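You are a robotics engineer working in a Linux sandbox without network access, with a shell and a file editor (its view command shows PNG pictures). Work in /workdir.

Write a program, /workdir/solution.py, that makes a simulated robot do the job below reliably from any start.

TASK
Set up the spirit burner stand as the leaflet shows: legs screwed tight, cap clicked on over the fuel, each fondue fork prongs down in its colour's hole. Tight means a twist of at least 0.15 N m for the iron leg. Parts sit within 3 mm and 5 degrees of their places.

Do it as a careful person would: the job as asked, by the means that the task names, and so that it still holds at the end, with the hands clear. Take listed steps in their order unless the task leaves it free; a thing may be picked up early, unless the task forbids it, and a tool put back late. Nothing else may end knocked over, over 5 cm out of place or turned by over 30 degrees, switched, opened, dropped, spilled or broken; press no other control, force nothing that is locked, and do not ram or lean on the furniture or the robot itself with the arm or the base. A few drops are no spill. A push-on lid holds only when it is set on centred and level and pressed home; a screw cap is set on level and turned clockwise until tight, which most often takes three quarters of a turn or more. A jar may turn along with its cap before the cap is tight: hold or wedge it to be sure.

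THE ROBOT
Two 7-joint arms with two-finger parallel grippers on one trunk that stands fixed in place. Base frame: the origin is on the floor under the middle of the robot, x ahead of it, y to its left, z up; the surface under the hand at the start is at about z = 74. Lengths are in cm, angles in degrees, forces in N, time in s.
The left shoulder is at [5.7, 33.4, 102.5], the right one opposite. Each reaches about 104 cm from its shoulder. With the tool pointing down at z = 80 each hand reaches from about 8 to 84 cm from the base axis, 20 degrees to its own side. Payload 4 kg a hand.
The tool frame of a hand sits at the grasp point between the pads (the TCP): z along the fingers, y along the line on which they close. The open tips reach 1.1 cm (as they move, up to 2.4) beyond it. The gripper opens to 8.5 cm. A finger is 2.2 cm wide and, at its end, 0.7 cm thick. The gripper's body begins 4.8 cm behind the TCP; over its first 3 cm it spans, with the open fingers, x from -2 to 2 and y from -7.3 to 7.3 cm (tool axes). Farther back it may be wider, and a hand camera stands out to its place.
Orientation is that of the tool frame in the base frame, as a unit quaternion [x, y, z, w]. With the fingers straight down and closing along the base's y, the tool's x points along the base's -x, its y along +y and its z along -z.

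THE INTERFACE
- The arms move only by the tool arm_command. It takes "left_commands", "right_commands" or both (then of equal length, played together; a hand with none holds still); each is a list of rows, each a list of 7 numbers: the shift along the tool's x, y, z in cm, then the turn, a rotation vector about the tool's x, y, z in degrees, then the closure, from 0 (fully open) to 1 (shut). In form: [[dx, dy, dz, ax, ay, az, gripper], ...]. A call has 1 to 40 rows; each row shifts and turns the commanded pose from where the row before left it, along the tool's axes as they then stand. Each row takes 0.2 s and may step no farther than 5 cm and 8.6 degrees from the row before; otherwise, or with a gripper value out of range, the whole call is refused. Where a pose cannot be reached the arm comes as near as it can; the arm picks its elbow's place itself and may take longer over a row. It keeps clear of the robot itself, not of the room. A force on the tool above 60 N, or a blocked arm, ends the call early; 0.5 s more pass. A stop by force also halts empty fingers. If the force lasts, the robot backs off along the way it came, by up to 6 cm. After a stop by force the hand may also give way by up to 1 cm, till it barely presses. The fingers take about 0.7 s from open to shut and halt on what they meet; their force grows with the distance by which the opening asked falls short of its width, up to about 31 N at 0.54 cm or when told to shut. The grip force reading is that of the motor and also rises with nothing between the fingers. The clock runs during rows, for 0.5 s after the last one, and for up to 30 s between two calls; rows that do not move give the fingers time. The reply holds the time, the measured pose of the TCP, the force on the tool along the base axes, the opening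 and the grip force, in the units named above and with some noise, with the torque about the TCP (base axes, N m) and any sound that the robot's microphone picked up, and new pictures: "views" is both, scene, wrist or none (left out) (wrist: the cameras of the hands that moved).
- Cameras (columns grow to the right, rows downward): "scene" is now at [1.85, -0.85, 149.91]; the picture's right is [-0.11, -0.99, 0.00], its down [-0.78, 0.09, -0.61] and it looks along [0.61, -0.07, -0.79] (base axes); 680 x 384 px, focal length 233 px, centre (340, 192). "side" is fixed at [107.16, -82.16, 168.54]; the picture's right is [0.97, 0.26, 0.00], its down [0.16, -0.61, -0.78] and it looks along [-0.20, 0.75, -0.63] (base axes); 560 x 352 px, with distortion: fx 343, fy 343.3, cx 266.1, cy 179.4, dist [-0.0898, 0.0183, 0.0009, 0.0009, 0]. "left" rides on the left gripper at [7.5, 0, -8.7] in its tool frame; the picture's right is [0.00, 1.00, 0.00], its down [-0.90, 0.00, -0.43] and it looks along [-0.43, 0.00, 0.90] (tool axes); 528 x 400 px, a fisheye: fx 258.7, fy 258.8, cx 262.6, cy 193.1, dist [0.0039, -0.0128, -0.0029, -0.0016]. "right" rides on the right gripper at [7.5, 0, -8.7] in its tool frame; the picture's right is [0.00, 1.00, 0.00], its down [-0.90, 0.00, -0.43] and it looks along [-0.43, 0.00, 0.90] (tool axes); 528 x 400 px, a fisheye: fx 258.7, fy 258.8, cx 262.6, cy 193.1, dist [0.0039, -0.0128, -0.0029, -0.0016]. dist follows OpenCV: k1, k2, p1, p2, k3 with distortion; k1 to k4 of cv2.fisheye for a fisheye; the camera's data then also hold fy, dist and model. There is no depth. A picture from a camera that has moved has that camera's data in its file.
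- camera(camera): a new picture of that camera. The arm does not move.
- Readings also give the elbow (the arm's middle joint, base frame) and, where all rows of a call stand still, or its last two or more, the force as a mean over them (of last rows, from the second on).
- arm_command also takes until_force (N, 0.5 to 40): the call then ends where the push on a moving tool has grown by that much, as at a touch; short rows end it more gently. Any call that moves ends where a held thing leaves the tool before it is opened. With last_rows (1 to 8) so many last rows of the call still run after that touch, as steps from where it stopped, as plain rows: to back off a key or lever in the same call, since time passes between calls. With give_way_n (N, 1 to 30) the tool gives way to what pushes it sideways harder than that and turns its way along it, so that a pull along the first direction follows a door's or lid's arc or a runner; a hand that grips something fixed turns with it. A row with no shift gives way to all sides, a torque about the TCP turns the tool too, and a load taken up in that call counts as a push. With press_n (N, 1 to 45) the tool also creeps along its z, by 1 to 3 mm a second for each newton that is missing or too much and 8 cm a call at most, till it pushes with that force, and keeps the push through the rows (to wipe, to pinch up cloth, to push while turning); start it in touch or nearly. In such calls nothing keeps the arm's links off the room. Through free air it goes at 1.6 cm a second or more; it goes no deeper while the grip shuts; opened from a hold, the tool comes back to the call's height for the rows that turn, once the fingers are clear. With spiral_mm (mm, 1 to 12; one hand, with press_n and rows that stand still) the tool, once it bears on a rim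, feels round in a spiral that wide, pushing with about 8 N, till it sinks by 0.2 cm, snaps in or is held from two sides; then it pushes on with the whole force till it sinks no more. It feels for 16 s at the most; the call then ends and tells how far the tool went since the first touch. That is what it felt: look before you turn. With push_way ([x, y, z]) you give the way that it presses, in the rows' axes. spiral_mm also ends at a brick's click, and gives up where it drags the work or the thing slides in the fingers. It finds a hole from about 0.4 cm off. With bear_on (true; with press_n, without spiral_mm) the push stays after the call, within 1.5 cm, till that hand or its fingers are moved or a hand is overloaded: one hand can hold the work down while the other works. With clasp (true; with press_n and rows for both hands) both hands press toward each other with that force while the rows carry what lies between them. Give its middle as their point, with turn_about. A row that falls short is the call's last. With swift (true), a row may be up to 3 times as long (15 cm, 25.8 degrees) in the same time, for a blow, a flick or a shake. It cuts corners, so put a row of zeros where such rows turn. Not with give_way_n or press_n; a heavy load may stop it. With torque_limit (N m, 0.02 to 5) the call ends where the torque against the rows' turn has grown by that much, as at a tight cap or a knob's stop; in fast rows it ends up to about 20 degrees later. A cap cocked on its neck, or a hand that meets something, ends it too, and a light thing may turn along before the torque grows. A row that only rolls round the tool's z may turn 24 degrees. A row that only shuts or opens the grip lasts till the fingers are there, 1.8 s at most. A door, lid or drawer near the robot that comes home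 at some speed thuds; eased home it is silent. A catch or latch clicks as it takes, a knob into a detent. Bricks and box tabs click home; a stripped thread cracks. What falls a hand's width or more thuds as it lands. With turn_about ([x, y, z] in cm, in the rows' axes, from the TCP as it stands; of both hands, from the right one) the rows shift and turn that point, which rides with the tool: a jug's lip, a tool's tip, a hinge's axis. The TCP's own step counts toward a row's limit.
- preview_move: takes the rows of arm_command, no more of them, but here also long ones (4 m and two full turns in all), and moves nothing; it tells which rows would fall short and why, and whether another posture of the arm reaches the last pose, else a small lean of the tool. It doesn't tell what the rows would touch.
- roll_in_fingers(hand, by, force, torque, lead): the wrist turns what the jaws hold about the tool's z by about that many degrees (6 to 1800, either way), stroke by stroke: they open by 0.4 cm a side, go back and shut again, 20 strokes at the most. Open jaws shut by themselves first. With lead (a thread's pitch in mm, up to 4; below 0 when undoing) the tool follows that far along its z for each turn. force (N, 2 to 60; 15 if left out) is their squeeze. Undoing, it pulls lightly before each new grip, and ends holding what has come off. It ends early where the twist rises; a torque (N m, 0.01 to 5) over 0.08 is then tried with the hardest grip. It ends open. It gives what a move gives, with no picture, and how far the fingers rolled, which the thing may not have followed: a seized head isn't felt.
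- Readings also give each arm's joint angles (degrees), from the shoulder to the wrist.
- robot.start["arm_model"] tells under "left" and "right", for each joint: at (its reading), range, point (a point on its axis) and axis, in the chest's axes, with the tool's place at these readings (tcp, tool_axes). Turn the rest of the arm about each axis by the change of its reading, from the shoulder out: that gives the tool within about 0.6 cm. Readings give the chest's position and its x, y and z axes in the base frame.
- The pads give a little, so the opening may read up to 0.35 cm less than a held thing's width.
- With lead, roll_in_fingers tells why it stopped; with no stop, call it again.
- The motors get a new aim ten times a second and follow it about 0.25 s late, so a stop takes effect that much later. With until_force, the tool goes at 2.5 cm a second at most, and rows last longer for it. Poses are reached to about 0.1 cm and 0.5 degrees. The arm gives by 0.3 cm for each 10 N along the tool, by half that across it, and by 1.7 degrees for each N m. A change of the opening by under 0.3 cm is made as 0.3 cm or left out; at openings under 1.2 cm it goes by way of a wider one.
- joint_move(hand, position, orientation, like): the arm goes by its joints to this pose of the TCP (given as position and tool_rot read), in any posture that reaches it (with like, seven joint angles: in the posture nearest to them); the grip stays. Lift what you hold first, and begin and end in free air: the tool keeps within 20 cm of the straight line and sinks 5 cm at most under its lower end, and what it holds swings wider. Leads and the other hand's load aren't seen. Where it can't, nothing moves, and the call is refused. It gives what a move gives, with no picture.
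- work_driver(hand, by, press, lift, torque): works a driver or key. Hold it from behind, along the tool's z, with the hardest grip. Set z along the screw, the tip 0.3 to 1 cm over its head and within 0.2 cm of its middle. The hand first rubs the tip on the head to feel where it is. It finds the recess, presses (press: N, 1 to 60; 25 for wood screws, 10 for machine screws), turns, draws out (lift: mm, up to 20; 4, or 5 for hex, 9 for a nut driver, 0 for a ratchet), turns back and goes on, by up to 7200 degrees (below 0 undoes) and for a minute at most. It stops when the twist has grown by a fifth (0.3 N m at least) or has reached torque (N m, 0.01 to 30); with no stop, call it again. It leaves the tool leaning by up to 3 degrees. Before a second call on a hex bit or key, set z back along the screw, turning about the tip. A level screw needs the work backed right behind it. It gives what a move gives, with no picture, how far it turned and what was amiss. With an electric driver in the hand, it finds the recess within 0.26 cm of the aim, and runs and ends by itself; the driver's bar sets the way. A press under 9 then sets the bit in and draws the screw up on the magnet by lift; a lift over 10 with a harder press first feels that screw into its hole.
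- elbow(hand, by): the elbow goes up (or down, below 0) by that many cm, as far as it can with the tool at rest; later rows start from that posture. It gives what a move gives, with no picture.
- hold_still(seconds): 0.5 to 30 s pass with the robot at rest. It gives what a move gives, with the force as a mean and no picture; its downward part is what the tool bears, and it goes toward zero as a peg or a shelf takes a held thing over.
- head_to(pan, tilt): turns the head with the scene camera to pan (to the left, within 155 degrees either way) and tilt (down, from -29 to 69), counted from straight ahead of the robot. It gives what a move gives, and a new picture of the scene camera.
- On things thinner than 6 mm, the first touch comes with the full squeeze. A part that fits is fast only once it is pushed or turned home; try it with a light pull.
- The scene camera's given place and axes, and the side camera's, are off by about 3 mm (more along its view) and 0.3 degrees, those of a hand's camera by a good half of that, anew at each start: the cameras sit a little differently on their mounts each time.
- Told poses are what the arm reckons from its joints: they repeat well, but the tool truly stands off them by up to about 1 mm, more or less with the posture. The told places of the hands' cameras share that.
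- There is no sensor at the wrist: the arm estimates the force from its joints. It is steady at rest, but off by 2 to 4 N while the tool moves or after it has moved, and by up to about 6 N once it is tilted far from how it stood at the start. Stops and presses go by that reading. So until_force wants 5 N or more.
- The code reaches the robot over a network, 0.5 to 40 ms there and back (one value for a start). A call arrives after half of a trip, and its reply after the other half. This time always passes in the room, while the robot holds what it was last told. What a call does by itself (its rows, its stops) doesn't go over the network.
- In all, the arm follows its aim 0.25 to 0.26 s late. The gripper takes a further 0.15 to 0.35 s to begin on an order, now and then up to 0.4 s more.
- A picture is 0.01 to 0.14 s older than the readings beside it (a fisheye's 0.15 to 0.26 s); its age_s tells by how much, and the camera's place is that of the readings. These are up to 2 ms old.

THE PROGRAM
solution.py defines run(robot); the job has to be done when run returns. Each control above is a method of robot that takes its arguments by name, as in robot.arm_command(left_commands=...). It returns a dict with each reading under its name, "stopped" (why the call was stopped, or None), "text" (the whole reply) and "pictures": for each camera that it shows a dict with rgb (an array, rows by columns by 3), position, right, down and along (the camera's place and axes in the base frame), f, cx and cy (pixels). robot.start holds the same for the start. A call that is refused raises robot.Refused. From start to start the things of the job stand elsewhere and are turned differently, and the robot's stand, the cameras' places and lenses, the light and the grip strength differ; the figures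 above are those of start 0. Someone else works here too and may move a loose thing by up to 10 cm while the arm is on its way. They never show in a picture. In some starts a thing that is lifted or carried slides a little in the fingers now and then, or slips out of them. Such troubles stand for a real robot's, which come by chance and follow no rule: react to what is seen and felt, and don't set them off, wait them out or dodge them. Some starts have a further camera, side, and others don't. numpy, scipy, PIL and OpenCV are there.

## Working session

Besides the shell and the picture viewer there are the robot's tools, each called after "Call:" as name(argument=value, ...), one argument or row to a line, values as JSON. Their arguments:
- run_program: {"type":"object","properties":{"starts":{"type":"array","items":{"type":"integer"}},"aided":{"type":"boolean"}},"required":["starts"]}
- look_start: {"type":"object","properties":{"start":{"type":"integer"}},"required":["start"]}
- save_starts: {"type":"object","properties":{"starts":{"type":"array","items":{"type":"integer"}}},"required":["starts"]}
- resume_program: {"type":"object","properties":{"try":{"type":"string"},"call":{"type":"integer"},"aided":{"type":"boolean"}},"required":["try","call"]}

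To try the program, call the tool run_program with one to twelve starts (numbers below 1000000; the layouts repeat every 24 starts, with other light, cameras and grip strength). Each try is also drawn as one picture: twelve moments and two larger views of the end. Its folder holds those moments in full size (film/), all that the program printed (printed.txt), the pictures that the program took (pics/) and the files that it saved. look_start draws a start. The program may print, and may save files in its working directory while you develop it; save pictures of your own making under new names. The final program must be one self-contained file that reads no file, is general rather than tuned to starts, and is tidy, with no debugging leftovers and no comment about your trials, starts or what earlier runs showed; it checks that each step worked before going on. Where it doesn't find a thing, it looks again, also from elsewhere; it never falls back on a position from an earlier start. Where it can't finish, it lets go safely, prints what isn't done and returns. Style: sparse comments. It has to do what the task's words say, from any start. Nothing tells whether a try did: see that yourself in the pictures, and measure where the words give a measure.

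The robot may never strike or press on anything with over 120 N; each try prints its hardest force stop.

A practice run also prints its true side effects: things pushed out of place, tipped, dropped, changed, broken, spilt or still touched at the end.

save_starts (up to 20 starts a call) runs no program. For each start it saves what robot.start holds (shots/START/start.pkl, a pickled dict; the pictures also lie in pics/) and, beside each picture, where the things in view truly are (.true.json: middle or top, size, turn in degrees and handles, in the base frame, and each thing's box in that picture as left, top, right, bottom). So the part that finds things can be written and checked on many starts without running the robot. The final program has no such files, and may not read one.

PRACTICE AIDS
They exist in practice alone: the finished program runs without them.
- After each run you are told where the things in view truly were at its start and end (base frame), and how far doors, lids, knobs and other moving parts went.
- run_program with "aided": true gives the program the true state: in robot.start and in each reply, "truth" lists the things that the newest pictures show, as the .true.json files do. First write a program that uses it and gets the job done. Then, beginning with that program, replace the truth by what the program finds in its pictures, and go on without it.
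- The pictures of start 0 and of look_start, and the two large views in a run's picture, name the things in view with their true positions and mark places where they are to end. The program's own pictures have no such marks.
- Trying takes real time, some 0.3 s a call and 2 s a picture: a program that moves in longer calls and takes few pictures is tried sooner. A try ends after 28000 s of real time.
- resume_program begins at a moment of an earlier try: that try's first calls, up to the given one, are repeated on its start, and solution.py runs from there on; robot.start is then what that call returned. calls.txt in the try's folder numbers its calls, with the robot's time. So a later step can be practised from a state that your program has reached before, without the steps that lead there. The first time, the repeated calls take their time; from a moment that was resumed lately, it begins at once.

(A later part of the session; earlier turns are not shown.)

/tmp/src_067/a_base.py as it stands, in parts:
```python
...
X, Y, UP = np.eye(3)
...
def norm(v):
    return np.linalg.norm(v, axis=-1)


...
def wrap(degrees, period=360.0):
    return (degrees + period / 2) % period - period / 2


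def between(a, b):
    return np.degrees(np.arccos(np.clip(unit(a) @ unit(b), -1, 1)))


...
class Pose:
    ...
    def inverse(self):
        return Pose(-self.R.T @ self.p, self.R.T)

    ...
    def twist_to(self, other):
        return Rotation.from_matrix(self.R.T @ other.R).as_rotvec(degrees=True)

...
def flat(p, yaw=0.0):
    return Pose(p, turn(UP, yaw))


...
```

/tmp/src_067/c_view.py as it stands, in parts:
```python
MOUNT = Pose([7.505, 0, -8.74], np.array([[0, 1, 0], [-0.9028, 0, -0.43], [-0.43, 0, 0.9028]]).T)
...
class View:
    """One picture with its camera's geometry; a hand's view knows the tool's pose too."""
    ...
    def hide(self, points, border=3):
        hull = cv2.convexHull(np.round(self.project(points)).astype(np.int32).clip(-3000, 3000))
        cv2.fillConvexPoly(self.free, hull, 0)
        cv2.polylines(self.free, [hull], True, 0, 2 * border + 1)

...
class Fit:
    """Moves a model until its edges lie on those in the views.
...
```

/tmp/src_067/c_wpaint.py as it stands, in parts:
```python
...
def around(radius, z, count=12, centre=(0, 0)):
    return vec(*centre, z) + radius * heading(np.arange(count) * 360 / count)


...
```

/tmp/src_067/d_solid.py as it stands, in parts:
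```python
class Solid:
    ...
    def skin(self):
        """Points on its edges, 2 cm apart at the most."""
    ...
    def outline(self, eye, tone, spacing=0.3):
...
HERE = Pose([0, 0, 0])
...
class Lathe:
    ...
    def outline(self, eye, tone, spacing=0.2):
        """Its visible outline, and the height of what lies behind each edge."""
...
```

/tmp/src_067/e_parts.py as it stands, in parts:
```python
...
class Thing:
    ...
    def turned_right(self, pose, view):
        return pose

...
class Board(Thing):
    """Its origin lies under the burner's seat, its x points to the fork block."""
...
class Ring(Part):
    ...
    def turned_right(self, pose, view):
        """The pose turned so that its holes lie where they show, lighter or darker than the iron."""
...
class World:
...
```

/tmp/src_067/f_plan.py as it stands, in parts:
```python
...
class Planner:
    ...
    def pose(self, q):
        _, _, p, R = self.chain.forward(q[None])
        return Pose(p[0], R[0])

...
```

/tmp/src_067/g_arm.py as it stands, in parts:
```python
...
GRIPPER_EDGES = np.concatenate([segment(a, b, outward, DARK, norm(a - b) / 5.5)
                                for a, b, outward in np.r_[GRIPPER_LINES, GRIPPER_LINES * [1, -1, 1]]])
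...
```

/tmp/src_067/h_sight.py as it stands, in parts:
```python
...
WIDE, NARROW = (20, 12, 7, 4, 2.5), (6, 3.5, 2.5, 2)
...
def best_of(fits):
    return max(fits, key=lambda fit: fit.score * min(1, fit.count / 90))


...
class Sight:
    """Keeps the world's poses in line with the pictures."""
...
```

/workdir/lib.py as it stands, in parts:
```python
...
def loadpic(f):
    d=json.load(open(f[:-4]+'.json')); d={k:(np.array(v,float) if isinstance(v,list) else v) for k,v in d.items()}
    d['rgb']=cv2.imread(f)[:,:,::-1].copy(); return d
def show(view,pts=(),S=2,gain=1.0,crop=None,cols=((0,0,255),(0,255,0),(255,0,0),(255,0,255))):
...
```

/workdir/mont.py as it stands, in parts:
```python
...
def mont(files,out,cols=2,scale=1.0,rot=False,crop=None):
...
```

```bash
cd /workdir && cat src/f_plan.py; sed -n 1,166p src/c_view.py | grep -n "def \|^class " ; cat src/c_wpaint.py
```

```text
SWIVELS = (-30, -5, -55, -80, 20)
TRUNK = (Solid([-25, -17, 0], [9, 17, 165]), drum(7, 0, 109, (6, 33.3)), drum(7, 0, 109, (6, -33.3)))
PALM = np.array([(0, y, -6.8, 2.3) for y in (-1, 1)]
                + [(x, y, -10.4, 3.3) for x in (-2.7, 1.3) for y in (-1.6, 1.6)]
                + [(x, 0, -10.4, 2.9) for x in (5.5, 8)]
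                + [(x, y, -15.2, 3.5) for x in (2, 5) for y in (-2.2, 2.2)]
                + [(0, 0, -15, 5), (0, 0, -19.5, 5.2), (0, 0, -24, 5.5)])
ROUGH_HAND = np.array([(0, 0, -3, 6.5), (2, 0, -12, 9), (0, 0, -22, 7)])


def hand_spheres(opening, load=None):
    """Rows of x, y, z and radius in the tool frame: both fingers, the palm and what is held."""
    half, tip = opening / 2, finger_tip(opening)
    finger = np.array([(x, half + 0.38, tip - z, 0.38) for x in (-0.85, 0, 0.85) for z in (0.28, 1.4, 2.7)]
                      + [(0, half + 0.8, tip - 1.7, 0.7), (0, half + 0.9, tip - 3.1, 0.8),
                         (-0.8, half + 1, tip - 4.8, 1.3), (0.8, half + 1, tip - 4.8, 1.3),
                         (0, half + 2, tip - 5.2, 1.5), (0, half / 2 + 3.3, -6.3, 2.1)])
    held = np.zeros((0, 4)) if load is None else np.c_[load.in_tool @ load.part.skin, 0 * load.part.skin[:, 0]]
    return np.concatenate([finger, finger * [1, -1, 1, 1], PALM, held])


def carried(spheres, p, R):
    return p[..., None, :] + spheres[:, :3] @ np.swapaxes(R, -1, -2)


class Load:
    def __init__(self, part, in_tool, hold):
        self.part, self.in_tool, self.hold, self.fast = part, in_tool, hold, False
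        self.gripped = in_tool

    @property
    def slide(self):
        return norm(self.in_tool @ self.part.pivot - self.gripped @ self.part.pivot)


class Planner:
    """Finds postures and ways for one arm among the things and past the other arm."""

    def __init__(self, hand, chain, world):
        self.chain, self.world = chain, world
        side = 1 if hand == "left" else -1
        self.parked = self.like(Pose([34, 56 * side, 107], tool_axes(100 * side)), vec(0, 0, -30, 0, 0, 90, 0))

    def pose(self, q):
        _, _, p, R = self.chain.forward(q[None])
        return Pose(p[0], R[0])

    def like(self, pose, q):
        """The joint angles for a pose in the same posture as q."""
        return self.chain.inverse(pose.p[None], pose.R[None], q[2], q[5] < 0)[0][0]

    def links(self, q):
        """Spheres along the upper arm, forearm and hand, and the tool's pose."""
        joints, _, p, R = self.chain.forward(q)
        shoulder, elbow, wrist = (joints[:, None, j] for j in (1, 3, 5))
        upper = shoulder + (elbow - shoulder) * vec(0.3, 0.55, 0.8, 1)[:, None]
        fore = elbow + (wrist - elbow) * vec(0.25, 0.5, 0.75, 1)[:, None]
        radii = np.r_[8, 8, 8, 8.5, 7, 7, 7, 7.5, ROUGH_HAND[:, 3]]
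        return np.concatenate([upper, fore, carried(ROUGH_HAND, p, R)], 1), radii, p, R

    def arm_room(self, q, others):
        points, radii, p, R = self.links(q)
        gap = self.world.room(points[:, 2:8], radii[2:8])
        for solid in TRUNK:
            gap = np.minimum(gap, (solid.distance(HERE, points[:, 5:]) - radii[5:]).min(1))
        gap = np.minimum(gap, (points[:, :8, 2] - radii[:8]).min(1) - TABLE - 4)
        own = norm(points[:, 8:, None] - points[:, None, :2]) - radii[8:, None] - radii[:2]
        other = norm(points[:, :, None] - others[:, :3]) - radii[:, None] - others[:, 3]
        return np.min([gap, own.min((1, 2)), other.min((1, 2)) - 1], 0), p, R

    def hand_room(self, p, R, spheres, skip, most=4.0):
        points = carried(spheres, p, R)
        return self.world.room(points, spheres[:, 3], skip, most), (points[..., 2] - spheres[:, 3]).min(-1) - TABLE

    def postures(self, runs, hands, others, near, skip=()):
        """The cost and the first joint angles of the best posture that lasts through each run of poses.

        Hands gives, for each pose of a run, the hand's spheres and the room that they need.
        """
        p, R = (np.array([[getattr(pose, key) for pose in run] for run in runs]) for key in "pR")
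        cost, best = np.full(len(runs), np.inf), np.zeros((len(runs), 7))
        span = norm(p + R @ self.chain.wrist_in_tool - self.chain.points[1])
        live = np.flatnonzero(((span > 25) & (span < 72.7)).all(1))
        tight = np.zeros(len(runs))
        for i, (spheres, need) in enumerate(hands):
            gap, height = self.hand_room(p[live, i], R[live, i], spheres, skip)
            tight[live] = np.maximum(tight[live], 0.6 / (0.3 + np.maximum(gap - need, 0)))
            live = live[(gap >= need) & (height > -0.05)]
        for swivel, flip in itertools.product(SWIVELS if len(live) else (), (False, True)):
            q, exact = self.chain.inverse(p[live].reshape(-1, 3), R[live].reshape(-1, 3, 3), swivel, flip)
            q, exact = q.reshape(len(live), -1, 7), exact.reshape(len(live), -1).all(1)
            margin, bend = self.chain.margin(q).min((1, 2)), np.abs(q[..., 5]).min(1)
            good = np.flatnonzero(exact & (margin > 3) & (bend > 12) & (np.ptp(q, axis=1).max(1) < 45))
            if not len(good):
                continue
            gap = self.arm_room(q[good].reshape(-1, 7), others)[0].reshape(len(good), -1).min(1)
            price = (12 / margin[good] + 12 / bend[good] + abs(swivel + 30) / 60 + 0.4 * flip + tight[live[good]]
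                     + joint_distance(q[good, 0], near) / 200 + np.where(gap > 0.5, 1 / (0.5 + np.abs(gap)), np.inf))
            better = price < cost[live[good]]
            cost[live[good[better]]], best[live[good[better]]] = price[better], q[good[better], 0]
        return cost, best


class Roadmap:
    """Ways between two postures, through postures around them; each link is checked when first needed."""

    def __init__(self, planner, start, goal, opening, load, others):
        self.planner, self.spheres, self.load, self.others = planner, hand_spheres(opening, load), load, others
        self.nodes, self.known = np.array([start, goal]), {}
        self.at_ends, self.ends = self.measures(self.nodes)
        self.wanted = vec(10, 1, 3 if load else 9, self.at_ends[:, 3].min() - 6)

    def measures(self, q):
        """The hand's and the arm's room, the height over the table and how level the load is; the tool's place."""
        arm_gap, p, R = self.planner.arm_room(q, self.others)
        gap, height = self.planner.hand_room(p, R, self.spheres, [self.load.part] if self.load else [], 10.0)
        lean = np.zeros(len(q))
        if self.load and isinstance(self.load.part, (Round, Ring, Pot)):
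            lean = np.degrees(np.arccos(np.clip((R @ self.load.in_tool.z)[:, 2], -1, 1)))
        return np.c_[gap, arm_gap, height, -lean], p

    def room(self, q):
        """The hand's room in each posture, 0 in a bad one; less is asked near the ends."""
        found, p = self.measures(q)
        away = norm(p[:, None] - self.ends)[..., None]
        ramps = self.at_ends + vec(-0.3, -0.3, -0.3, 99) + vec(0.12, 0.05, 0.3, 0) * away
        enough = found >= np.minimum(self.wanted, ramps.min(1))
        return np.where(enough[:, 0], 10, found[:, 0]) * enough[:, 1:].all(1)

    def add(self, p, R, swivel, flip):
        chain = self.planner.chain
        q, exact = chain.inverse(p, R, swivel, flip)
        q = q[exact & (chain.margin(q).min(1) > 3) & (np.abs(q[:, 5]) > 8) & (np.abs(p[:, 1]) < 64)]
        self.nodes = np.r_[self.nodes, q[self.room(q) > 1] if len(q) else q]

    def add_exits(self, q):
        """Postures above one, and back along its fingers."""
        pose = self.planner.pose(q)
        p = np.array([pose.back(back).p + up * UP for back in (0, 6, 12) for up in (0, 4, 9, 15, 22, 30)][1:])
        self.add(p, np.broadcast_to(pose.R, (len(p), 3, 3)), q[2], q[5] < 0)

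    def scatter(self, count, rng):
        """Postures above and around the straight way between the ends."""
        start, goal = self.nodes[:2]
        a, b = self.planner.pose(start), self.planner.pose(goal)
        part, turned = np.clip(rng.uniform(-0.3, 1.3, count) + rng.normal(0, 0.15, (2, count)), 0, 1)
        wild = (rng.random(count) < 0.6) * rng.random(count)
        p = a.p + part[:, None] * (b.p - a.p) + wild[:, None] * rng.normal(0, 14, (count, 3)) * [1, 1, 0]
        p[:, 2] = np.minimum(p[:, 2] + 34 * rng.random(count) ** 2, 122)
        R = np.where((rng.random(count) < 0.5)[:, None, None],
                     a.R @ Rotation.from_rotvec(turned[:, None] * a.twist_to(b), degrees=True).as_matrix(),
                     self.planner.chain.forward(start + turned[:, None] * (goal - start))[3])
        R = Rotation.from_rotvec((wild ** 2 * rng.uniform(-4, 4, count))[:, None] * UP).as_matrix() @ R
        swivel = start[2] + part * (goal[2] - start[2]) + wild * rng.normal(0, 25, count)
        self.add(p, R, swivel, np.where(rng.random(count) < part, goal[5], start[5]) < 0)

    def shortest(self, least):
        """The corners of the shortest way with that much room, or None."""
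        length = joint_distance(self.nodes[:, None], self.nodes)
        length = 12 + length + length ** 2 / 300
        length[:, self.room(self.nodes) < least] = np.inf
        for (i, j), room in self.known.items():
            length[i, j] = length[j, i] = length[i, j] if room >= least else np.inf
        for _ in range(60):
            before = dijkstra(length, indices=1, return_predecessors=True)[1]
            if before[0] < 0:
                break
            way = [0]
            while way[-1] != 1:
                way.append(before[way[-1]])
            for i, j in zip(way, way[1:]):
                if (i, j) not in self.known:
                    self.known[i, j] = self.room(joint_line(*self.nodes[[i, j]])).min()
                if self.known[i, j] < least:
                    length[i, j] = length[j, i] = np.inf
                    near = joint_distance(self.nodes[:, None], self.nodes[[i, j]]) < 25
                    length[np.ix_(near[:, 0], near[:, 1])] += 5
                    length[np.ix_(near[:, 1], near[:, 0])] += 5
                    break
            else:
                return self.nodes[way]
        return None

    def tightened(self, way, least):
        for i in [*range(1, len(way) - 1)] * 2:
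            direct = joint_line(way[i - 1], way[i + 1])
            pull = direct[np.argmin(joint_distance(direct, way[i]))] - way[i]
            for corner in way[i] + vec(0.7, 0.45, 0.2)[:, None] * pull:
                if self.room(np.r_[joint_line(way[i - 1], corner), joint_line(corner, way[i + 1])]).min() >= least:
                    way[i] = corner
                    break
        return way

    def stops(self, way):
        """Postures along the way, the closer together the less room there is: a long swing strays."""
        found = []
        for q in map(joint_line, way, way[1:]):
            stride = 6 + 5 * np.clip((self.measures(q)[0][:, :3] + [0, 6, 0]).min(1), 0, 10)
            done = np.r_[0, np.cumsum(joint_distance(q[0], q[1]) / stride[1:])]
            parts = np.interp(np.linspace(0, done[-1], int(done[-1]) + 2)[1:], done, np.linspace(0, 1, len(q)))
            found += list(q[0] + parts[:, None] * (q[-1] - q[0]))
        return found

    def route(self, rng, planned=()):
        """The postures to pass through, those planned if they still serve; none if no way is found."""
        way = [self.nodes[0], *planned]
        if planned and self.room(np.concatenate(list(map(joint_line, way, way[1:])))).min() > 1.2:
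            return planned
        self.add_exits(self.nodes[0])
        self.add_exits(self.nodes[1])
        for least, count in ((4, 100), (4, 200), (3, 200), (2, 200), (2, 200), (1.5, 300), (1.2, 300)):
            self.scatter(count, rng)
            way = self.shortest(least)
            if way is not None:
                return self.stops(self.tightened(way, least))
        return []


def joint_distance(a, b):
    return norm((a - b) * [1, 1, 0.6, 0.8, 0.5, 0.6, 0.35])


def joint_line(a, b):
    return np.linspace(a, b, int(joint_distance(a, b) / 1.5) + 3)
5:def finger_tip(opening):
10:def box_edges(low, high, count=7):
16:class View:
19:    def __init__(self, picture, mount=MOUNT, opening=None):
37:    def bent(self, angle):
40:    def project(self, points):
48:    def rays(self, pixels):
57:    def sample(self, image, pixels):
64:    def sees(self, pixels):
67:    def contrast(self, edges, shifts):
74:    def hide(self, points, border=3):
79:    def hide_gripper(self, opening):
96:def edge(points, tangent, outward, tone):
101:def moved(edges, pose):
105:def segment(a, b, outward, tone, spacing=0.4):
111:def circle(radius, z, tone, centre=(0, 0), count=72, inward=False):
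116:def facing(edges, eye):
121:def wall(top, depth, eye):
128:def wire(a, b, width, eye, spacing=0.3):
133:def edge_profiles(view, edges, pose, reach):
144:    def across(track, along):
162:def nudged(pose, x, frame):


# Ranges of log(red / green), log(blue / green) and log brightness, all relative to the table top.
PAINTS = {
    "wood": ((-0.07, 0.07), (-0.07, 0.05), (-0.5, 0.3)),
    "ground": ((-0.08, 0.2), (-0.2, 0.06), (-0.65, 0.3)),
    "cork": ((0.07, 0.22), (-0.11, 0.05), (-0.9, -0.28)),
    "pine": ((-0.03, 0.09), (-0.24, -0.12), (-0.5, 0.15)),
    "copper": ((0.28, 1.3), (-0.9, -0.08), (-2.4, -0.2)),
    "gel": ((-1.2, -0.35), (0.18, 0.48), (-0.7, 0.3)),
    "grey": ((-0.22, -0.04), (0.1, 0.3), (-0.75, 0.4)),
    "steel": ((-0.6, -0.04), (0.08, 0.4), (-1.6, 0.9)),
    "card": ((-0.2, 0.1), (-0.06, 0.22), (-1.2, 0.5)),
    "iron": ((-0.25, 0.2), (-0.3, 0.35), (-3.5, -0.85)),
    "hole": ((-0.3, 0.3), (-0.3, 0.35), (-3.5, -0.6)),
    "brass": ((-0.06, 0.3), (-1.3, -0.27), (-1.4, 0.15)),
    "orange": ((0.2, 0.6), (-0.8, -0.18), (-0.9, 0.15)),
    "cream": ((-0.14, -0.03), (-0.03, 0.1), (-0.5, 0.35)),
    "red": ((0.38, 1.2), (-0.12, 0.2), (-1.3, 0.0)),
    "yellow": ((-0.15, 0.15), (-1.4, -0.35), (-0.8, 0.25)),
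    "green": ((-0.9, -0.28), (-0.6, -0.12), (-1.3, 0.05)),
    "blue": ((-0.55, -0.15), (0.4, 0.85), (-1.2, 0.05)),
}


def patch(paint, points, normals=(0, 0, 0)):
    """Points of one paint; with normals they count only where they face the eye."""
    points = np.array(points, float).reshape(-1, 3)
    return paint, points, np.broadcast_to(np.array(normals, float), points.shape)


def rim(points, inward, depth=2):
    """Pairs of points astride the edge of some card, which differs from what lies beside it."""
    return patch("rim", np.r_[points + depth * inward, points - 2 * inward])


def around(radius, z, count=12, centre=(0, 0)):
    return vec(*centre, z) + radius * heading(np.arange(count) * 360 / count)


def lattice(xs, ys, zs):
    return np.stack(np.meshgrid(xs, ys, zs), -1).reshape(-1, 3).astype(float)


class Painted:
    """A view as maps of how well each pixel matches each paint."""

    def __init__(self, view, table_colour):
        self.view, self.maps = view, {}
        logs = np.log((view.rgb + 10) / (table_colour + 10)).astype(np.float32)
        self.shades = (logs[..., 0] - logs[..., 1], logs[..., 2] - logs[..., 1], logs.mean(2))

    def map(self, paint):
        if paint not in self.maps:
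            off = sum((np.maximum(np.maximum(low - shade, shade - high), 0) / soft) ** 2
                      for shade, (low, high), soft in zip(self.shades, PAINTS[paint], (0.06, 0.06, 0.2)))
            self.maps[paint] = np.exp(-off).astype(np.float32)
        return self.maps[paint]

    def shown(self, paint, pixels):
        if paint != "rim":
            return self.view.sample(self.map(paint), pixels)
        if paint not in self.maps:
            red, blue, light = self.shades
            unprinted = cv2.morphologyEx(np.dstack([light, self.map("card")]), cv2.MORPH_CLOSE, np.ones((5, 5)))
            self.maps[paint] = cv2.blur(np.dstack([cv2.medianBlur(blue - red, 5), unprinted]), (2, 2))
        inside, outside = np.split(self.view.sample(self.maps[paint], pixels), 2, 1)
        step = (inside - outside)[..., 0] / 0.14 + np.abs(inside - outside)[..., 1] / 0.4
        return np.tile(np.clip(step, 0, 1) * inside[..., 2], 2)

    def match(self, patches, stance, spots):
        """How well the patches agree with the picture at each spot: rows of x, y and yaw."""
        R = Rotation.from_rotvec(spots[:, 2:] * UP, degrees=True).as_matrix() @ stance.R
        p = np.c_[spots[:, :2], 0 * spots[:, 0]] + stance.p[2] * UP
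        p += Rotation.from_rotvec(spots[:, 2:] * UP, degrees=True).apply(stance.p * [1, 1, 0])
        return self.agreement(patches, p, R)

    def agreement(self, patches, p, R):
        doubt = np.zeros(len(p))
        for paint, points, normals in patches:
            points = p[:, None] + points @ R.transpose(0, 2, 1)
            faces = ((self.view.pose.p - points) * (normals @ R.transpose(0, 2, 1))).sum(-1) >= 0
            pixels = self.view.project(points)
            seen = faces & self.view.sees(pixels)
            hits = (self.shown(paint, pixels) * seen).sum(1)
            doubt += (faces.sum(1) + 0.1) / (hits + 0.35 * (faces & ~seen).sum(1) + 0.01)
        return len(patches) / doubt

    def near(self, look, pose):
        """The best match within 2 cm of a pose."""
        point = (pose @ look.stance.inverse() @ look.pivot) * [1, 1, 0]
        steps = np.linspace(-2, 2, 11)
        spots = point + lattice(steps, steps, [-8, -4, 0, 4, 8])
        return self.match(look.keys + look.patches, pose + -point, spots).max()

    def search(self, look, low, high, count=1):
        """The best matches within the corners low and high, as pairs of a score and a pose."""
        stance = Pose(-look.pivot * [1, 1, 0]) @ look.stance
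        step = max(look.step, np.sqrt(np.prod(high - low) / 30000))
        spots = lattice(np.arange(low[0], high[0], step), np.arange(low[1], high[1], step), [0])
        if look.keys:
            score = self.match(look.keys, stance, spots)
            spots = spots[[i for i in np.argsort(-score)[:500] if score[i] > 0.35]]
        if not len(spots):
            return []
        yaws = np.arange(0, look.period, look.turn)
        spots = (spots[:, None] + yaws[:, None] * UP).reshape(-1, 3)
        patches, found = look.keys + look.patches, []
        score = self.match(patches, stance, spots)
        for _ in range(count + 2):
            best = spots[np.argmax(score)]
            score[norm(spots[:, :2] - best[:2]) < 2.5 * max(1, look.step)] = 0
            for scale in (0.4, 0.2):
                near = np.arange(-3, 4) * scale
                trials = best + lattice(near * step, near * step, near * look.turn * (len(yaws) > 1))
                fine = self.match(patches, stance, trials)
                best = np.average(trials, 0, np.exp((fine - fine.max()) * 80))
            found.append((fine.max(), flat([*best[:2], 0], best[2]) @ stance))
        return sorted(found, key=lambda pair: -pair[0])


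class Look:
    """How a thing is painted in one stance; the keys look the same at any yaw about the pivot."""

    def __init__(self, keys, patches=(), stance=flat([0, 0, TABLE]), pivot=(0, 0, 0), period=360, turn=10, step=0.6):
        self.keys, self.patches, self.stance = list(keys), list(patches), stance
        self.pivot = stance @ pivot
        self.period, self.turn, self.step = period if patches else turn, turn, step
```

```bash
cd /workdir && ls runs/067_start251/pics/*.png | wc -l; ls runs/067_start251/pics | grep png | sort -n | sed -n 95,135p | tr '\n' ' '; echo; ls runs/067_start254/pics | grep png | sort -n | awk -F_ '$1>=560 && $1<=700' | tr '\n' ' '; echo; awk '$1>=565 && $1<=597' runs/067_start254/calls.txt | tr '\n' ';'; cat runs/067_start254/pics/$(ls runs/067_start254/pics | grep json | sort -n | sed -n 50p) | head -c 700; cat mont.py
```

```text
242
439_left.png 444_left.png 455_left.png 460_left.png 463_left.png 466_left.png 474_left.png 478_left.png 481_left.png 490_left.png 499_left.png 502_scene.png 503_scene.png 508_left.png 511_left.png 514_left.png 522_left.png 528_left.png 538_left.png 544_left.png 547_left.png 550_left.png 558_left.png 562_left.png 565_left.png 573_left.png 582_left.png 585_scene.png 586_scene.png 590_left.png 593_left.png 596_left.png 604_left.png 612_scene.png 613_scene.png 617_left.png 620_left.png 623_scene.png 624_scene.png 628_left.png 632_left.png 
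565_left.png 569_left.png 572_left.png 580_left.png 590_left.png 594_scene.png 595_scene.png 600_left.png 603_left.png 606_left.png 612_left.png 616_left.png 619_left.png 629_left.png 632_left.png 643_left.png 650_scene.png 651_scene.png 655_left.png 658_left.png 661_scene.png 662_scene.png 666_left.png 669_left.png 672_scene.png 673_scene.png 678_left.png 683_left.png 686_scene.png 687_scene.png 690_left.png 693_left.png 697_left.png 700_left.png 
565 1154.5 s joint_move;566 1156.0 s joint_move;567 1157.0 s hold_still;568 1157.0 s camera;569 1158.9 s arm_command;570 1159.9 s hold_still;571 1159.9 s camera;572 1161.4 s arm_command;573 1162.1 s arm_command;574 1162.8 s arm_command;575 1163.5 s arm_command;576 1164.2 s arm_command;577 1165.7 s arm_command;578 1182.8 s arm_command;579 1183.8 s arm_command;580 1184.8 s hold_still;581 1184.8 s camera;582 1186.5 s arm_command;583 1187.6 s hold_still;584 1187.6 s camera;585 1188.6 s arm_command;586 1189.3 s arm_command;587 1190.0 s arm_command;588 1190.7 s arm_command;589 1191.4 s arm_command;590 1193.0 s arm_command;591 1210.1 s arm_command;592 1211.0 s arm_command;593 1212.0 s hold_still;594 1212.0 s camera;595 1213.5 s arm_command;596 1214.5 s hold_still;597 1215.9 s arm_command;{"position": [48.54, 9.82, 98.93], "right": [0.7883, 0.6152, -0.0023], "down": [0.5984, -0.7657, 0.2358], "along": [0.1433, -0.1873, -0.9718], "f": 258.7, "cx": 262.6, "cy": 193.1, "fy": 258.8, "dist": [0.0039, -0.0128, -0.0029, -0.0016], "model": "fisheye", "age_s": 0.173}import sys,cv2,numpy as np
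def mont(files,out,cols=2,scale=1.0,rot=False,crop=None):
    ims=[]
    for f in files:
        im=cv2.imread(f) if isinstance(f,str) else f
        if crop: im=im[crop[1]:crop[3],crop[0]:crop[2]]
        if rot: im=im[::-1,::-1]
        im=cv2.resize(np.ascontiguousarray(im),None,fx=scale,fy=scale,interpolation=cv2.INTER_CUBIC)
        if isinstance(f,str): cv2.putText(im,f.split('/')[-1][:-4],(5,15),0,.5,(0,255,255),1)
        ims.append(im)
    H=max(i.shape[0] for i in ims);W=max(i.shape[1] for i in ims)
    ims=[np.pad(i,((0,H-i.shape[0]),(0,W-i.shape[1]),(0,0))) for i in ims]
    while len(ims)%cols: ims.append(np.zeros_like(ims[0]))
    cv2.imwrite(out,np.vstack([np.hstack(ims[i:i+cols]) for i in range(0,len(ims),cols)]))
if __name__=='__main__':
    mont(sys.argv[4:],sys.argv[1],int(sys.argv[2]),float(sys.argv[3]))
```

```bash
cd /workdir && P=runs/067_start254/pics; python mont.py v/a.png 3 1.0 $P/{606,612,616,619,629,632,643,655,658}_left.png; P=runs/067_start251/pics; python mont.py v/b.png 3 1.0 $P/{596,604,617,620,628,632}_left.png
```

```text
(no output)
```

View /workdir/v/a.png

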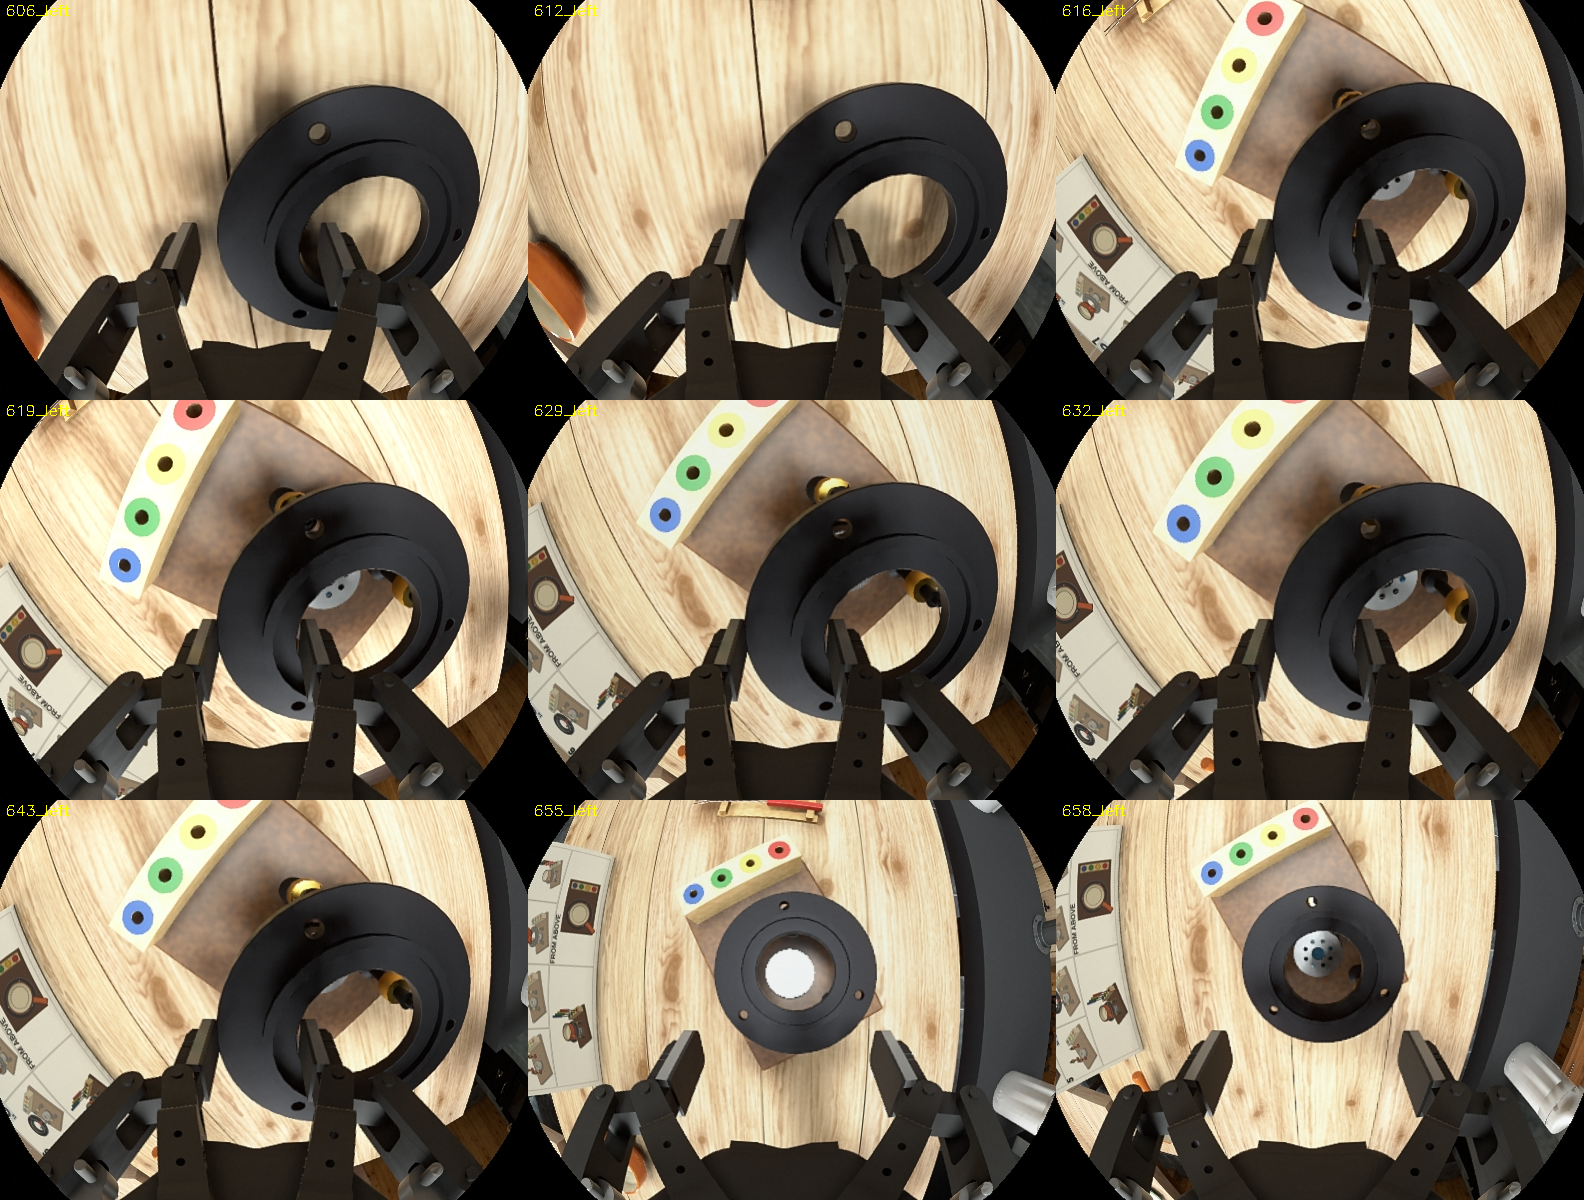

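View /workdir/v/b.png

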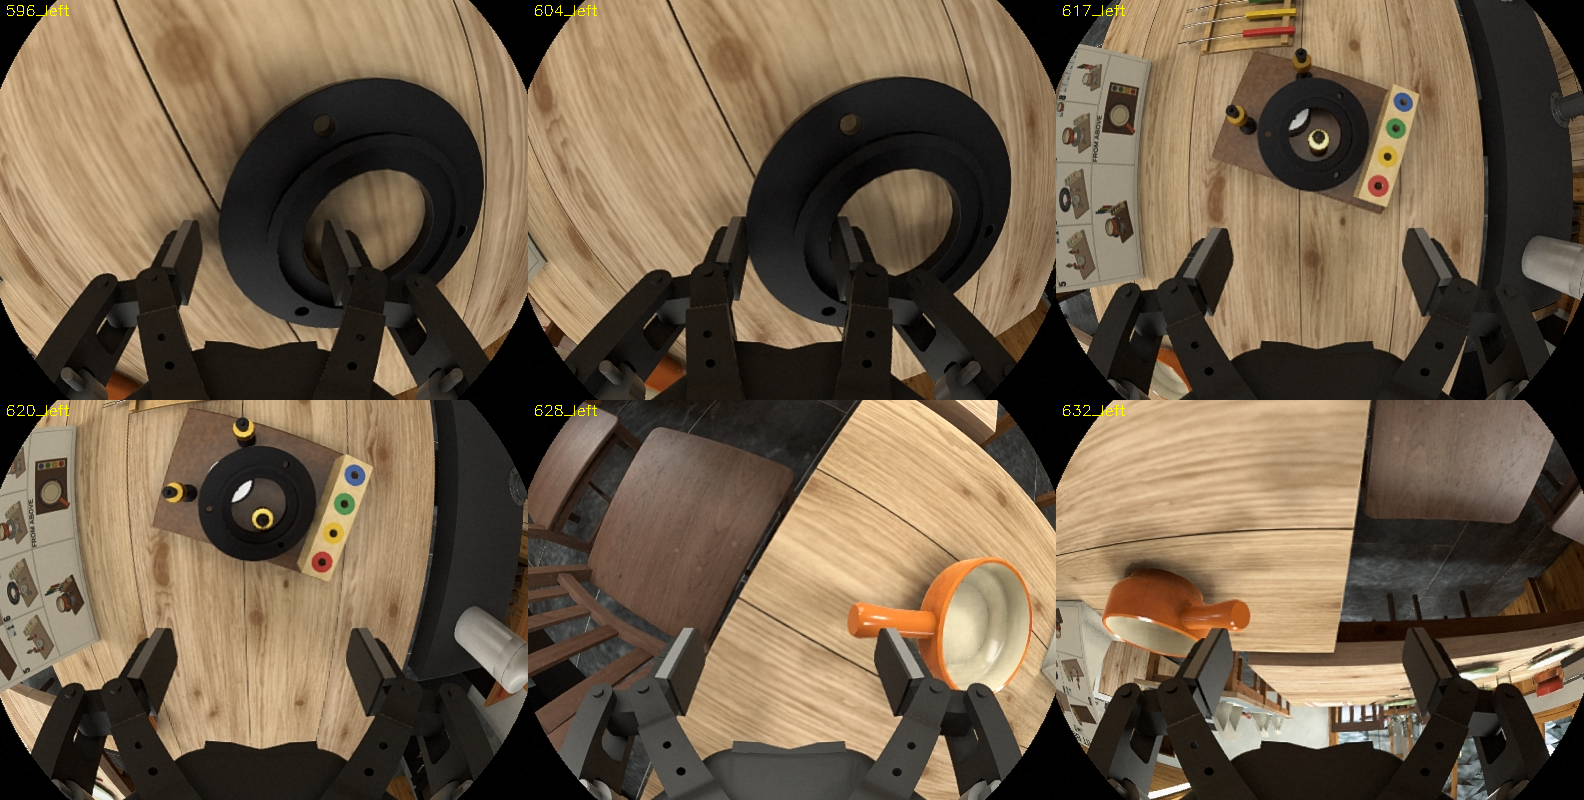

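```bash
cd /workdir && sed -n 1,95p src/c_view.py; cat tr.py | head -30; cat src/a_base.py | sed -n 1,111p | grep -n "def \|^class \|^[A-Z]" 
```

```text
MOUNT = Pose([7.505, 0, -8.74], np.array([[0, 1, 0], [-0.9028, 0, -0.43], [-0.43, 0, 0.9028]]).T)
MOUNT.R = Rotation.from_matrix(MOUNT.R).as_matrix()


def finger_tip(opening):
    """How far the finger tips reach beyond the TCP."""
    return np.interp(opening, [0, 1.7, 3.4, 5.1, 6.8, 8.5], [2.42, 2.42, 2.3, 2.06, 1.67, 1.1])


def box_edges(low, high, count=7):
    grid = np.array(list(itertools.product(np.linspace(0, 1, count), repeat=3)))
    grid = grid[((grid == 0) | (grid == 1)).sum(1) >= 2]
    return np.array(low) + grid * (np.array(high) - np.array(low))


class View:
    """One picture with its camera's geometry; a hand's view knows the tool's pose too."""

    def __init__(self, picture, mount=MOUNT, opening=None):
        self.rgb = np.asarray(picture["rgb"], np.float32)[..., :3]
        axes = np.array([picture["right"], picture["down"], picture["along"]], float).T
        self.pose = Pose(picture["position"], Rotation.from_matrix(axes).as_matrix())
        self.focal = vec(picture["f"], picture.get("fy", picture["f"]))
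        self.centre = vec(picture["cx"], picture["cy"])
        self.lens = picture["dist"] if picture.get("model") == "fisheye" else None
        self.free = np.zeros(self.rgb.shape[:2], np.uint8)
        self.free[2:-2, 2:-2] = 1
        self.tool = None
        if self.lens is not None:
            rows, columns = np.indices(self.free.shape)
            self.free[np.hypot(columns - self.centre[0], rows - self.centre[1]) > 262] = 0
            self.tool = self.pose @ MOUNT.inverse()
            self.pose = self.tool @ mount
            if opening is not None:
                self.hide_gripper(opening)

    def bent(self, angle):
        return angle * np.polyval([*self.lens[::-1], 1], angle * angle)

    def project(self, points):
        local = (np.asarray(points, float) - self.pose.p) @ self.pose.R
        if self.lens is None:
            return self.centre + self.focal * local[..., :2] / np.maximum(local[..., 2:], 1e-3)
        off = norm(local[..., :2]) + 1e-12
        angle = np.minimum(np.arctan2(off, local[..., 2]), 1.6)
        return self.centre + self.focal * local[..., :2] * (self.bent(angle) / off)[..., None]

    def rays(self, pixels):
        off = (np.asarray(pixels, float) - self.centre) / self.focal
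        if self.lens is None:
            return unit(np.concatenate([off, np.ones_like(off[..., :1])], -1)) @ self.pose.R.T
        angle = radius = norm(off)[..., None] + 1e-9
        for _ in range(8):
            angle = angle * radius / self.bent(angle)
        return np.concatenate([off / radius * np.sin(angle), np.cos(angle)], -1) @ self.pose.R.T

    def sample(self, image, pixels):
        grid = np.clip(pixels, -9, 9999).astype(np.float32)
        shape, count = grid.shape[:-1], grid.size // 2
        grid = np.resize(grid, (count // 256 + 1, 256, 2))
        values = cv2.remap(image, grid, None, cv2.INTER_LINEAR).reshape(-1, *image.shape[2:])
        return values[:count].reshape(shape + image.shape[2:])

    def sees(self, pixels):
        return self.sample(self.free, pixels) > 0

    def contrast(self, edges, shifts):
        """How much the colours differ across each edge, from 0 to 1, for each of the shifts."""
        pixels = [self.project(edges[:, :3] + side * edges[:, 6:9] + shifts[:, None]) for side in (-0.16, 0.16)]
        inside, outside = (self.sample(self.rgb, side) for side in pixels)
        step = np.tanh(8 * norm(inside - outside) / ((inside + outside).mean(-1) + 50))
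        return np.where(self.sees(pixels[0]) & self.sees(pixels[1]), step, 0.3)

    def hide(self, points, border=3):
        hull = cv2.convexHull(np.round(self.project(points)).astype(np.int32).clip(-3000, 3000))
        cv2.fillConvexPoly(self.free, hull, 0)
        cv2.polylines(self.free, [hull], True, 0, 2 * border + 1)

    def hide_gripper(self, opening):
        half, tip = opening / 2, finger_tip(opening)
        root = box_edges([-1.95, 0.6, -8], [1.95, 2.0, -7.5])
        knuckle = box_edges([-1.95, half + 0.3, tip - 5.2], [1.95, half + 1.4, tip - 4.1])
        link = box_edges([-1.4, half + 1, tip - 5.6], [1.4, half + 3.2, tip - 4.2])
        parts = (box_edges([-1.1, half, tip - 3.8], [1.1, half + 0.8, tip]),
                 box_edges([-0.7, half + 0.5, tip - 4.5], [0.8, half + 1.5, tip - 0.9]),
                 np.r_[root, knuckle], np.r_[root + [0, 4.5, 0], link], np.r_[root, link],
                 box_edges([-1.7, 0, -8], [1.7, 2.6, -4.8]))
        for part, side in itertools.product(parts, (1, -1)):
            self.hide(self.tool @ (part * [1, side, 1]))


BRIGHT = vec(1, 1, 1) / 3
DARK = -BRIGHT


import json,glob,pickle
def truth(s):
    out=[]
    for f in sorted(glob.glob(f'shots/{s}/pics/*.true.json')):
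        for t in json.load(open(f))['things']:
            if not any(o['name']==t['name'] and o['centre']==t['centre'] for o in out): out.append(t)
    return out
if __name__=='__main__':
  for s in range(24):
    T=truth(s)
    d=pickle.load(open(f'shots/{s}/start.pkl','rb'))
    print(s, d['left_position'][:2],d['right_position'][:2],d['head pan, tilt'], 'side' in d['pictures'])
    print('   ', '; '.join(f"{t['name'].replace('dipping fork','').replace('burner ','')} {t['centre'][0]:.0f},{t['centre'][1]:.0f}@{t['yaw']:.0f}" for t in sorted(T,key=lambda t:t['name'])))
12:X, Y, UP = np.eye(3)
13:DOWN = np.diag([-1.0, 1.0, -1.0])
14:HANDS = ("left", "right")
15:TABLE = 74.0
18:def vec(*values):
22:def norm(v):
26:def unit(v):
31:def turn(axis, degrees):
35:def heading(degrees):
40:def bearing(v):
44:def wrap(degrees, period=360.0):
48:def between(a, b):
52:def at_height(p, z):
56:def align(a, b):
62:class Pose:
63:    def __init__(self, p, R=np.eye(3)):
66:    def __matmul__(self, other):
71:    def __add__(self, shift):
74:    def inverse(self):
77:    def back(self, distance):
80:    def about(self, point, R):
83:    def twist_to(self, other):
86:    def toward(self, other, part):
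91:    def z(self):
95:    def yaw(self):
99:def flat(p, yaw=0.0):
103:def tool_axes(yaw, tilt=0.0):
108:class Failed(Exception):
```

View /workdir/runs/067_start254/film.png

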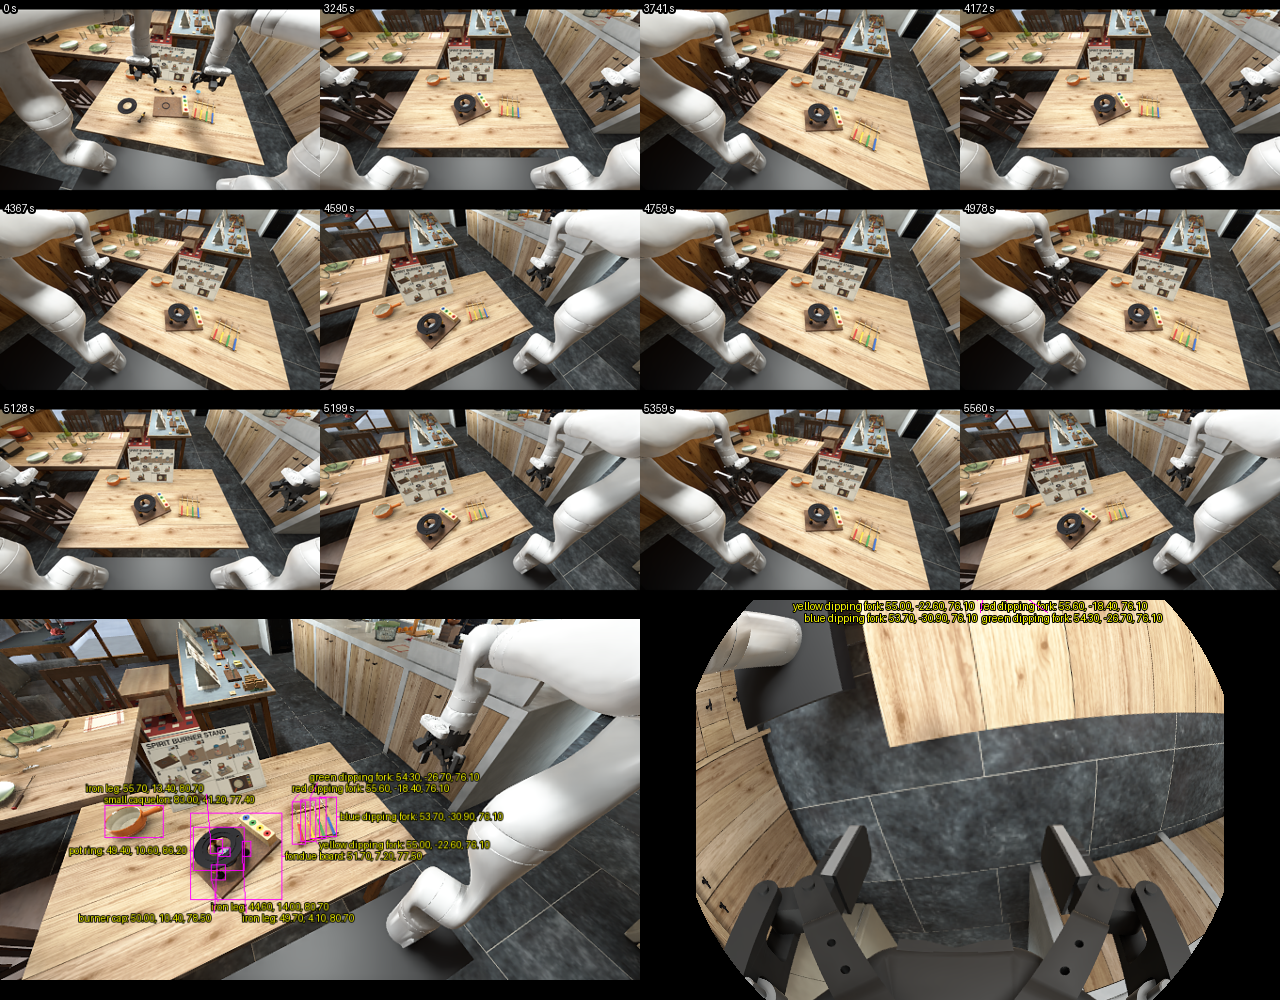

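```bash
cd /workdir && cat > r1.py <<'EOF'
from lib import *
def pics(run,hand='left'):
    return sorted(glob.glob(f'/workdir/runs/{run}/pics/*_{hand}.png'),key=lambda f:int(os.path.basename(f).split('_')[0]))
def mount_of(run,hand='left'):
    own=[];mount=MOUNT
    for f in pics(run,hand)[:40]:
        v=View(loadpic(f));v.pose=MOUNT
        one=Fit([v],lambda eye:GRIPPER_EDGES,HERE,[0.25,0.25,0.3,0.2,0.2,0.2],(18,10,5,3,2),HERE)
        if one.score>0.55 and norm(one.pose.p)<0.6 and not os.path.basename(f).startswith('000'): own.append(v)
        if len(own)==8:break
    fit=Fit(own,lambda eye:GRIPPER_EDGES,HERE,[0.25,0.25,0.3,0.2,0.2,0.2],(18,10,5,3,2),HERE)
    return fit.pose.inverse()@MOUNT,fit,len(own)
def view(run,n,mount,opening,hand='left'):
    return View(loadpic(f'/workdir/runs/{run}/pics/{n:03d}_{hand}.png'),mount,opening)
if __name__=='__main__':
    run='067_start254';m,f,k=mount_of(run);print(k,f.score,f.pose.p,HERE.twist_to(f.pose))
    w=World();s=Sight(w)
    v=view(run,655,m,8.5)
    best=best_of([s.fit(w.board,[v],flat([x,y,74],yaw),w.board.slack,WIDE) for x in (48,50,52) for y in (8,10,12,14) for yaw in (-62,-72,-82)])
    print('board',best.score,best.count,best.pose.p,best.pose.yaw);w.board.pose=best.pose
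    ims=[]
    for n in (606,612,616,619,629,632,643):
        v=view(run,n,m,4.05 if n>606 else 6.2)
        t=v.tool
        c=[s.fit(w.ring,[v],flat(t.p+5.78*sg*t.R[:,1]-2.1*UP,0),[.5,.5,.5,3,3,0],WIDE) for sg in (1,-1)]
        r=best_of(c);rp=w.ring.turned_right(r.pose,v)
        loc=t.inverse()@rp
        print(n,'ring',round(r.score,2),rp.p,round(wrap(rp.yaw,120),1),'tilt',round(between(rp.z,UP),1),'in tool',loc.p,round(wrap(rp.yaw-t.yaw,120),1),'tool tilt',round(between(t.z,-UP),1))
        if n>612:
            v2=copy.copy(v);v2.free=v.free.copy()
            for so in w.ring.solids: v2.hide(rp@so.skin())
            b=s.fit(w.board,[v2],w.board.pose,[.5,.5,0,0,0,2],WIDE,skip=[w.ring]);print('    board',round(b.score,2),b.count,b.pose.p,round(b.pose.yaw,1),'ring in board',(b.pose.inverse()@rp).p,round(wrap(rp.yaw-b.pose.yaw,120),1))
            ims.append(show(v,[rp@w.ring.outline(rp.inverse()@v.pose.p)[:,:3],np.concatenate([rp@around(.45,.82,12,h[:2]) for h in Board.studs]),b.pose@w.board.outline(b.pose.inverse()@v.pose.p)[:,:3],np.concatenate([b.pose@around(.3,11.3,12,h[:2]) for h in Board.studs])],3,1.8,((340,170),170)))
    mont(ims[1:4:2],'v/a.png',2,.8)
EOF
python r1.py
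```

```text
2 0.9205607476635514 [-0.144 -0.202  0.168] [ 0.141  0.017 -0.009]
board 0.5511811023622047 381 [50.11  10.314 74.   ] -62.43635295045716
606 ring 0.88 [47.458 36.878 74.032] -34.2 tilt 0.3 in tool [-0.115  5.752  2.256] 60.0 tool tilt 0.1
612 ring 0.94 [47.583 36.789 78.004] -34.2 tilt 0.4 in tool [-0.012  5.665  2.253] -60.0 tool tilt 0.3
616 ring 0.79 [50.272 10.224 88.28 ] 57.6 tilt 2.5 in tool [0.005 5.631 2.972] -59.9 tool tilt 0.2
    board 0.98 166 [50.076 10.405 74.   ] -62.6 ring in board [ 0.251  0.091 14.28 ] 0.2
619 ring 0.78 [50.056 10.411 86.429] 47.2 tilt 0.1 in tool [0.002 5.635 2.97 ] 49.7 tool tilt 2.4
    board 0.93 162 [50.064 10.441 74.   ] -62.6 ring in board [ 0.023 -0.021 12.429] -10.2
629 ring 0.8 [50.158 10.815 88.784] 56.7 tilt 0.3 in tool [0.008 5.637 2.947] 48.3 tool tilt 2.5
    board 0.93 150 [50.086 10.402 74.   ] -62.6 ring in board [-0.333  0.254 14.784] -0.7
632 ring 0.79 [50.088 10.354 86.335] 59.8 tilt 0.3 in tool [0.001 5.645 2.947] 50.4 tool tilt 2.2
    board 0.94 130 [50.095 10.425 74.   ] -62.6 ring in board [ 0.06  -0.039 12.335] 2.4
643 ring 0.79 [50.148 10.702 88.656] 56.3 tilt 0.1 in tool [0.008 5.64  2.917] 48.3 tool tilt 2.1
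    board 0.92 150 [50.075 10.38  74.   ] -62.5 ring in board [-0.252  0.213 14.656] -1.2
```

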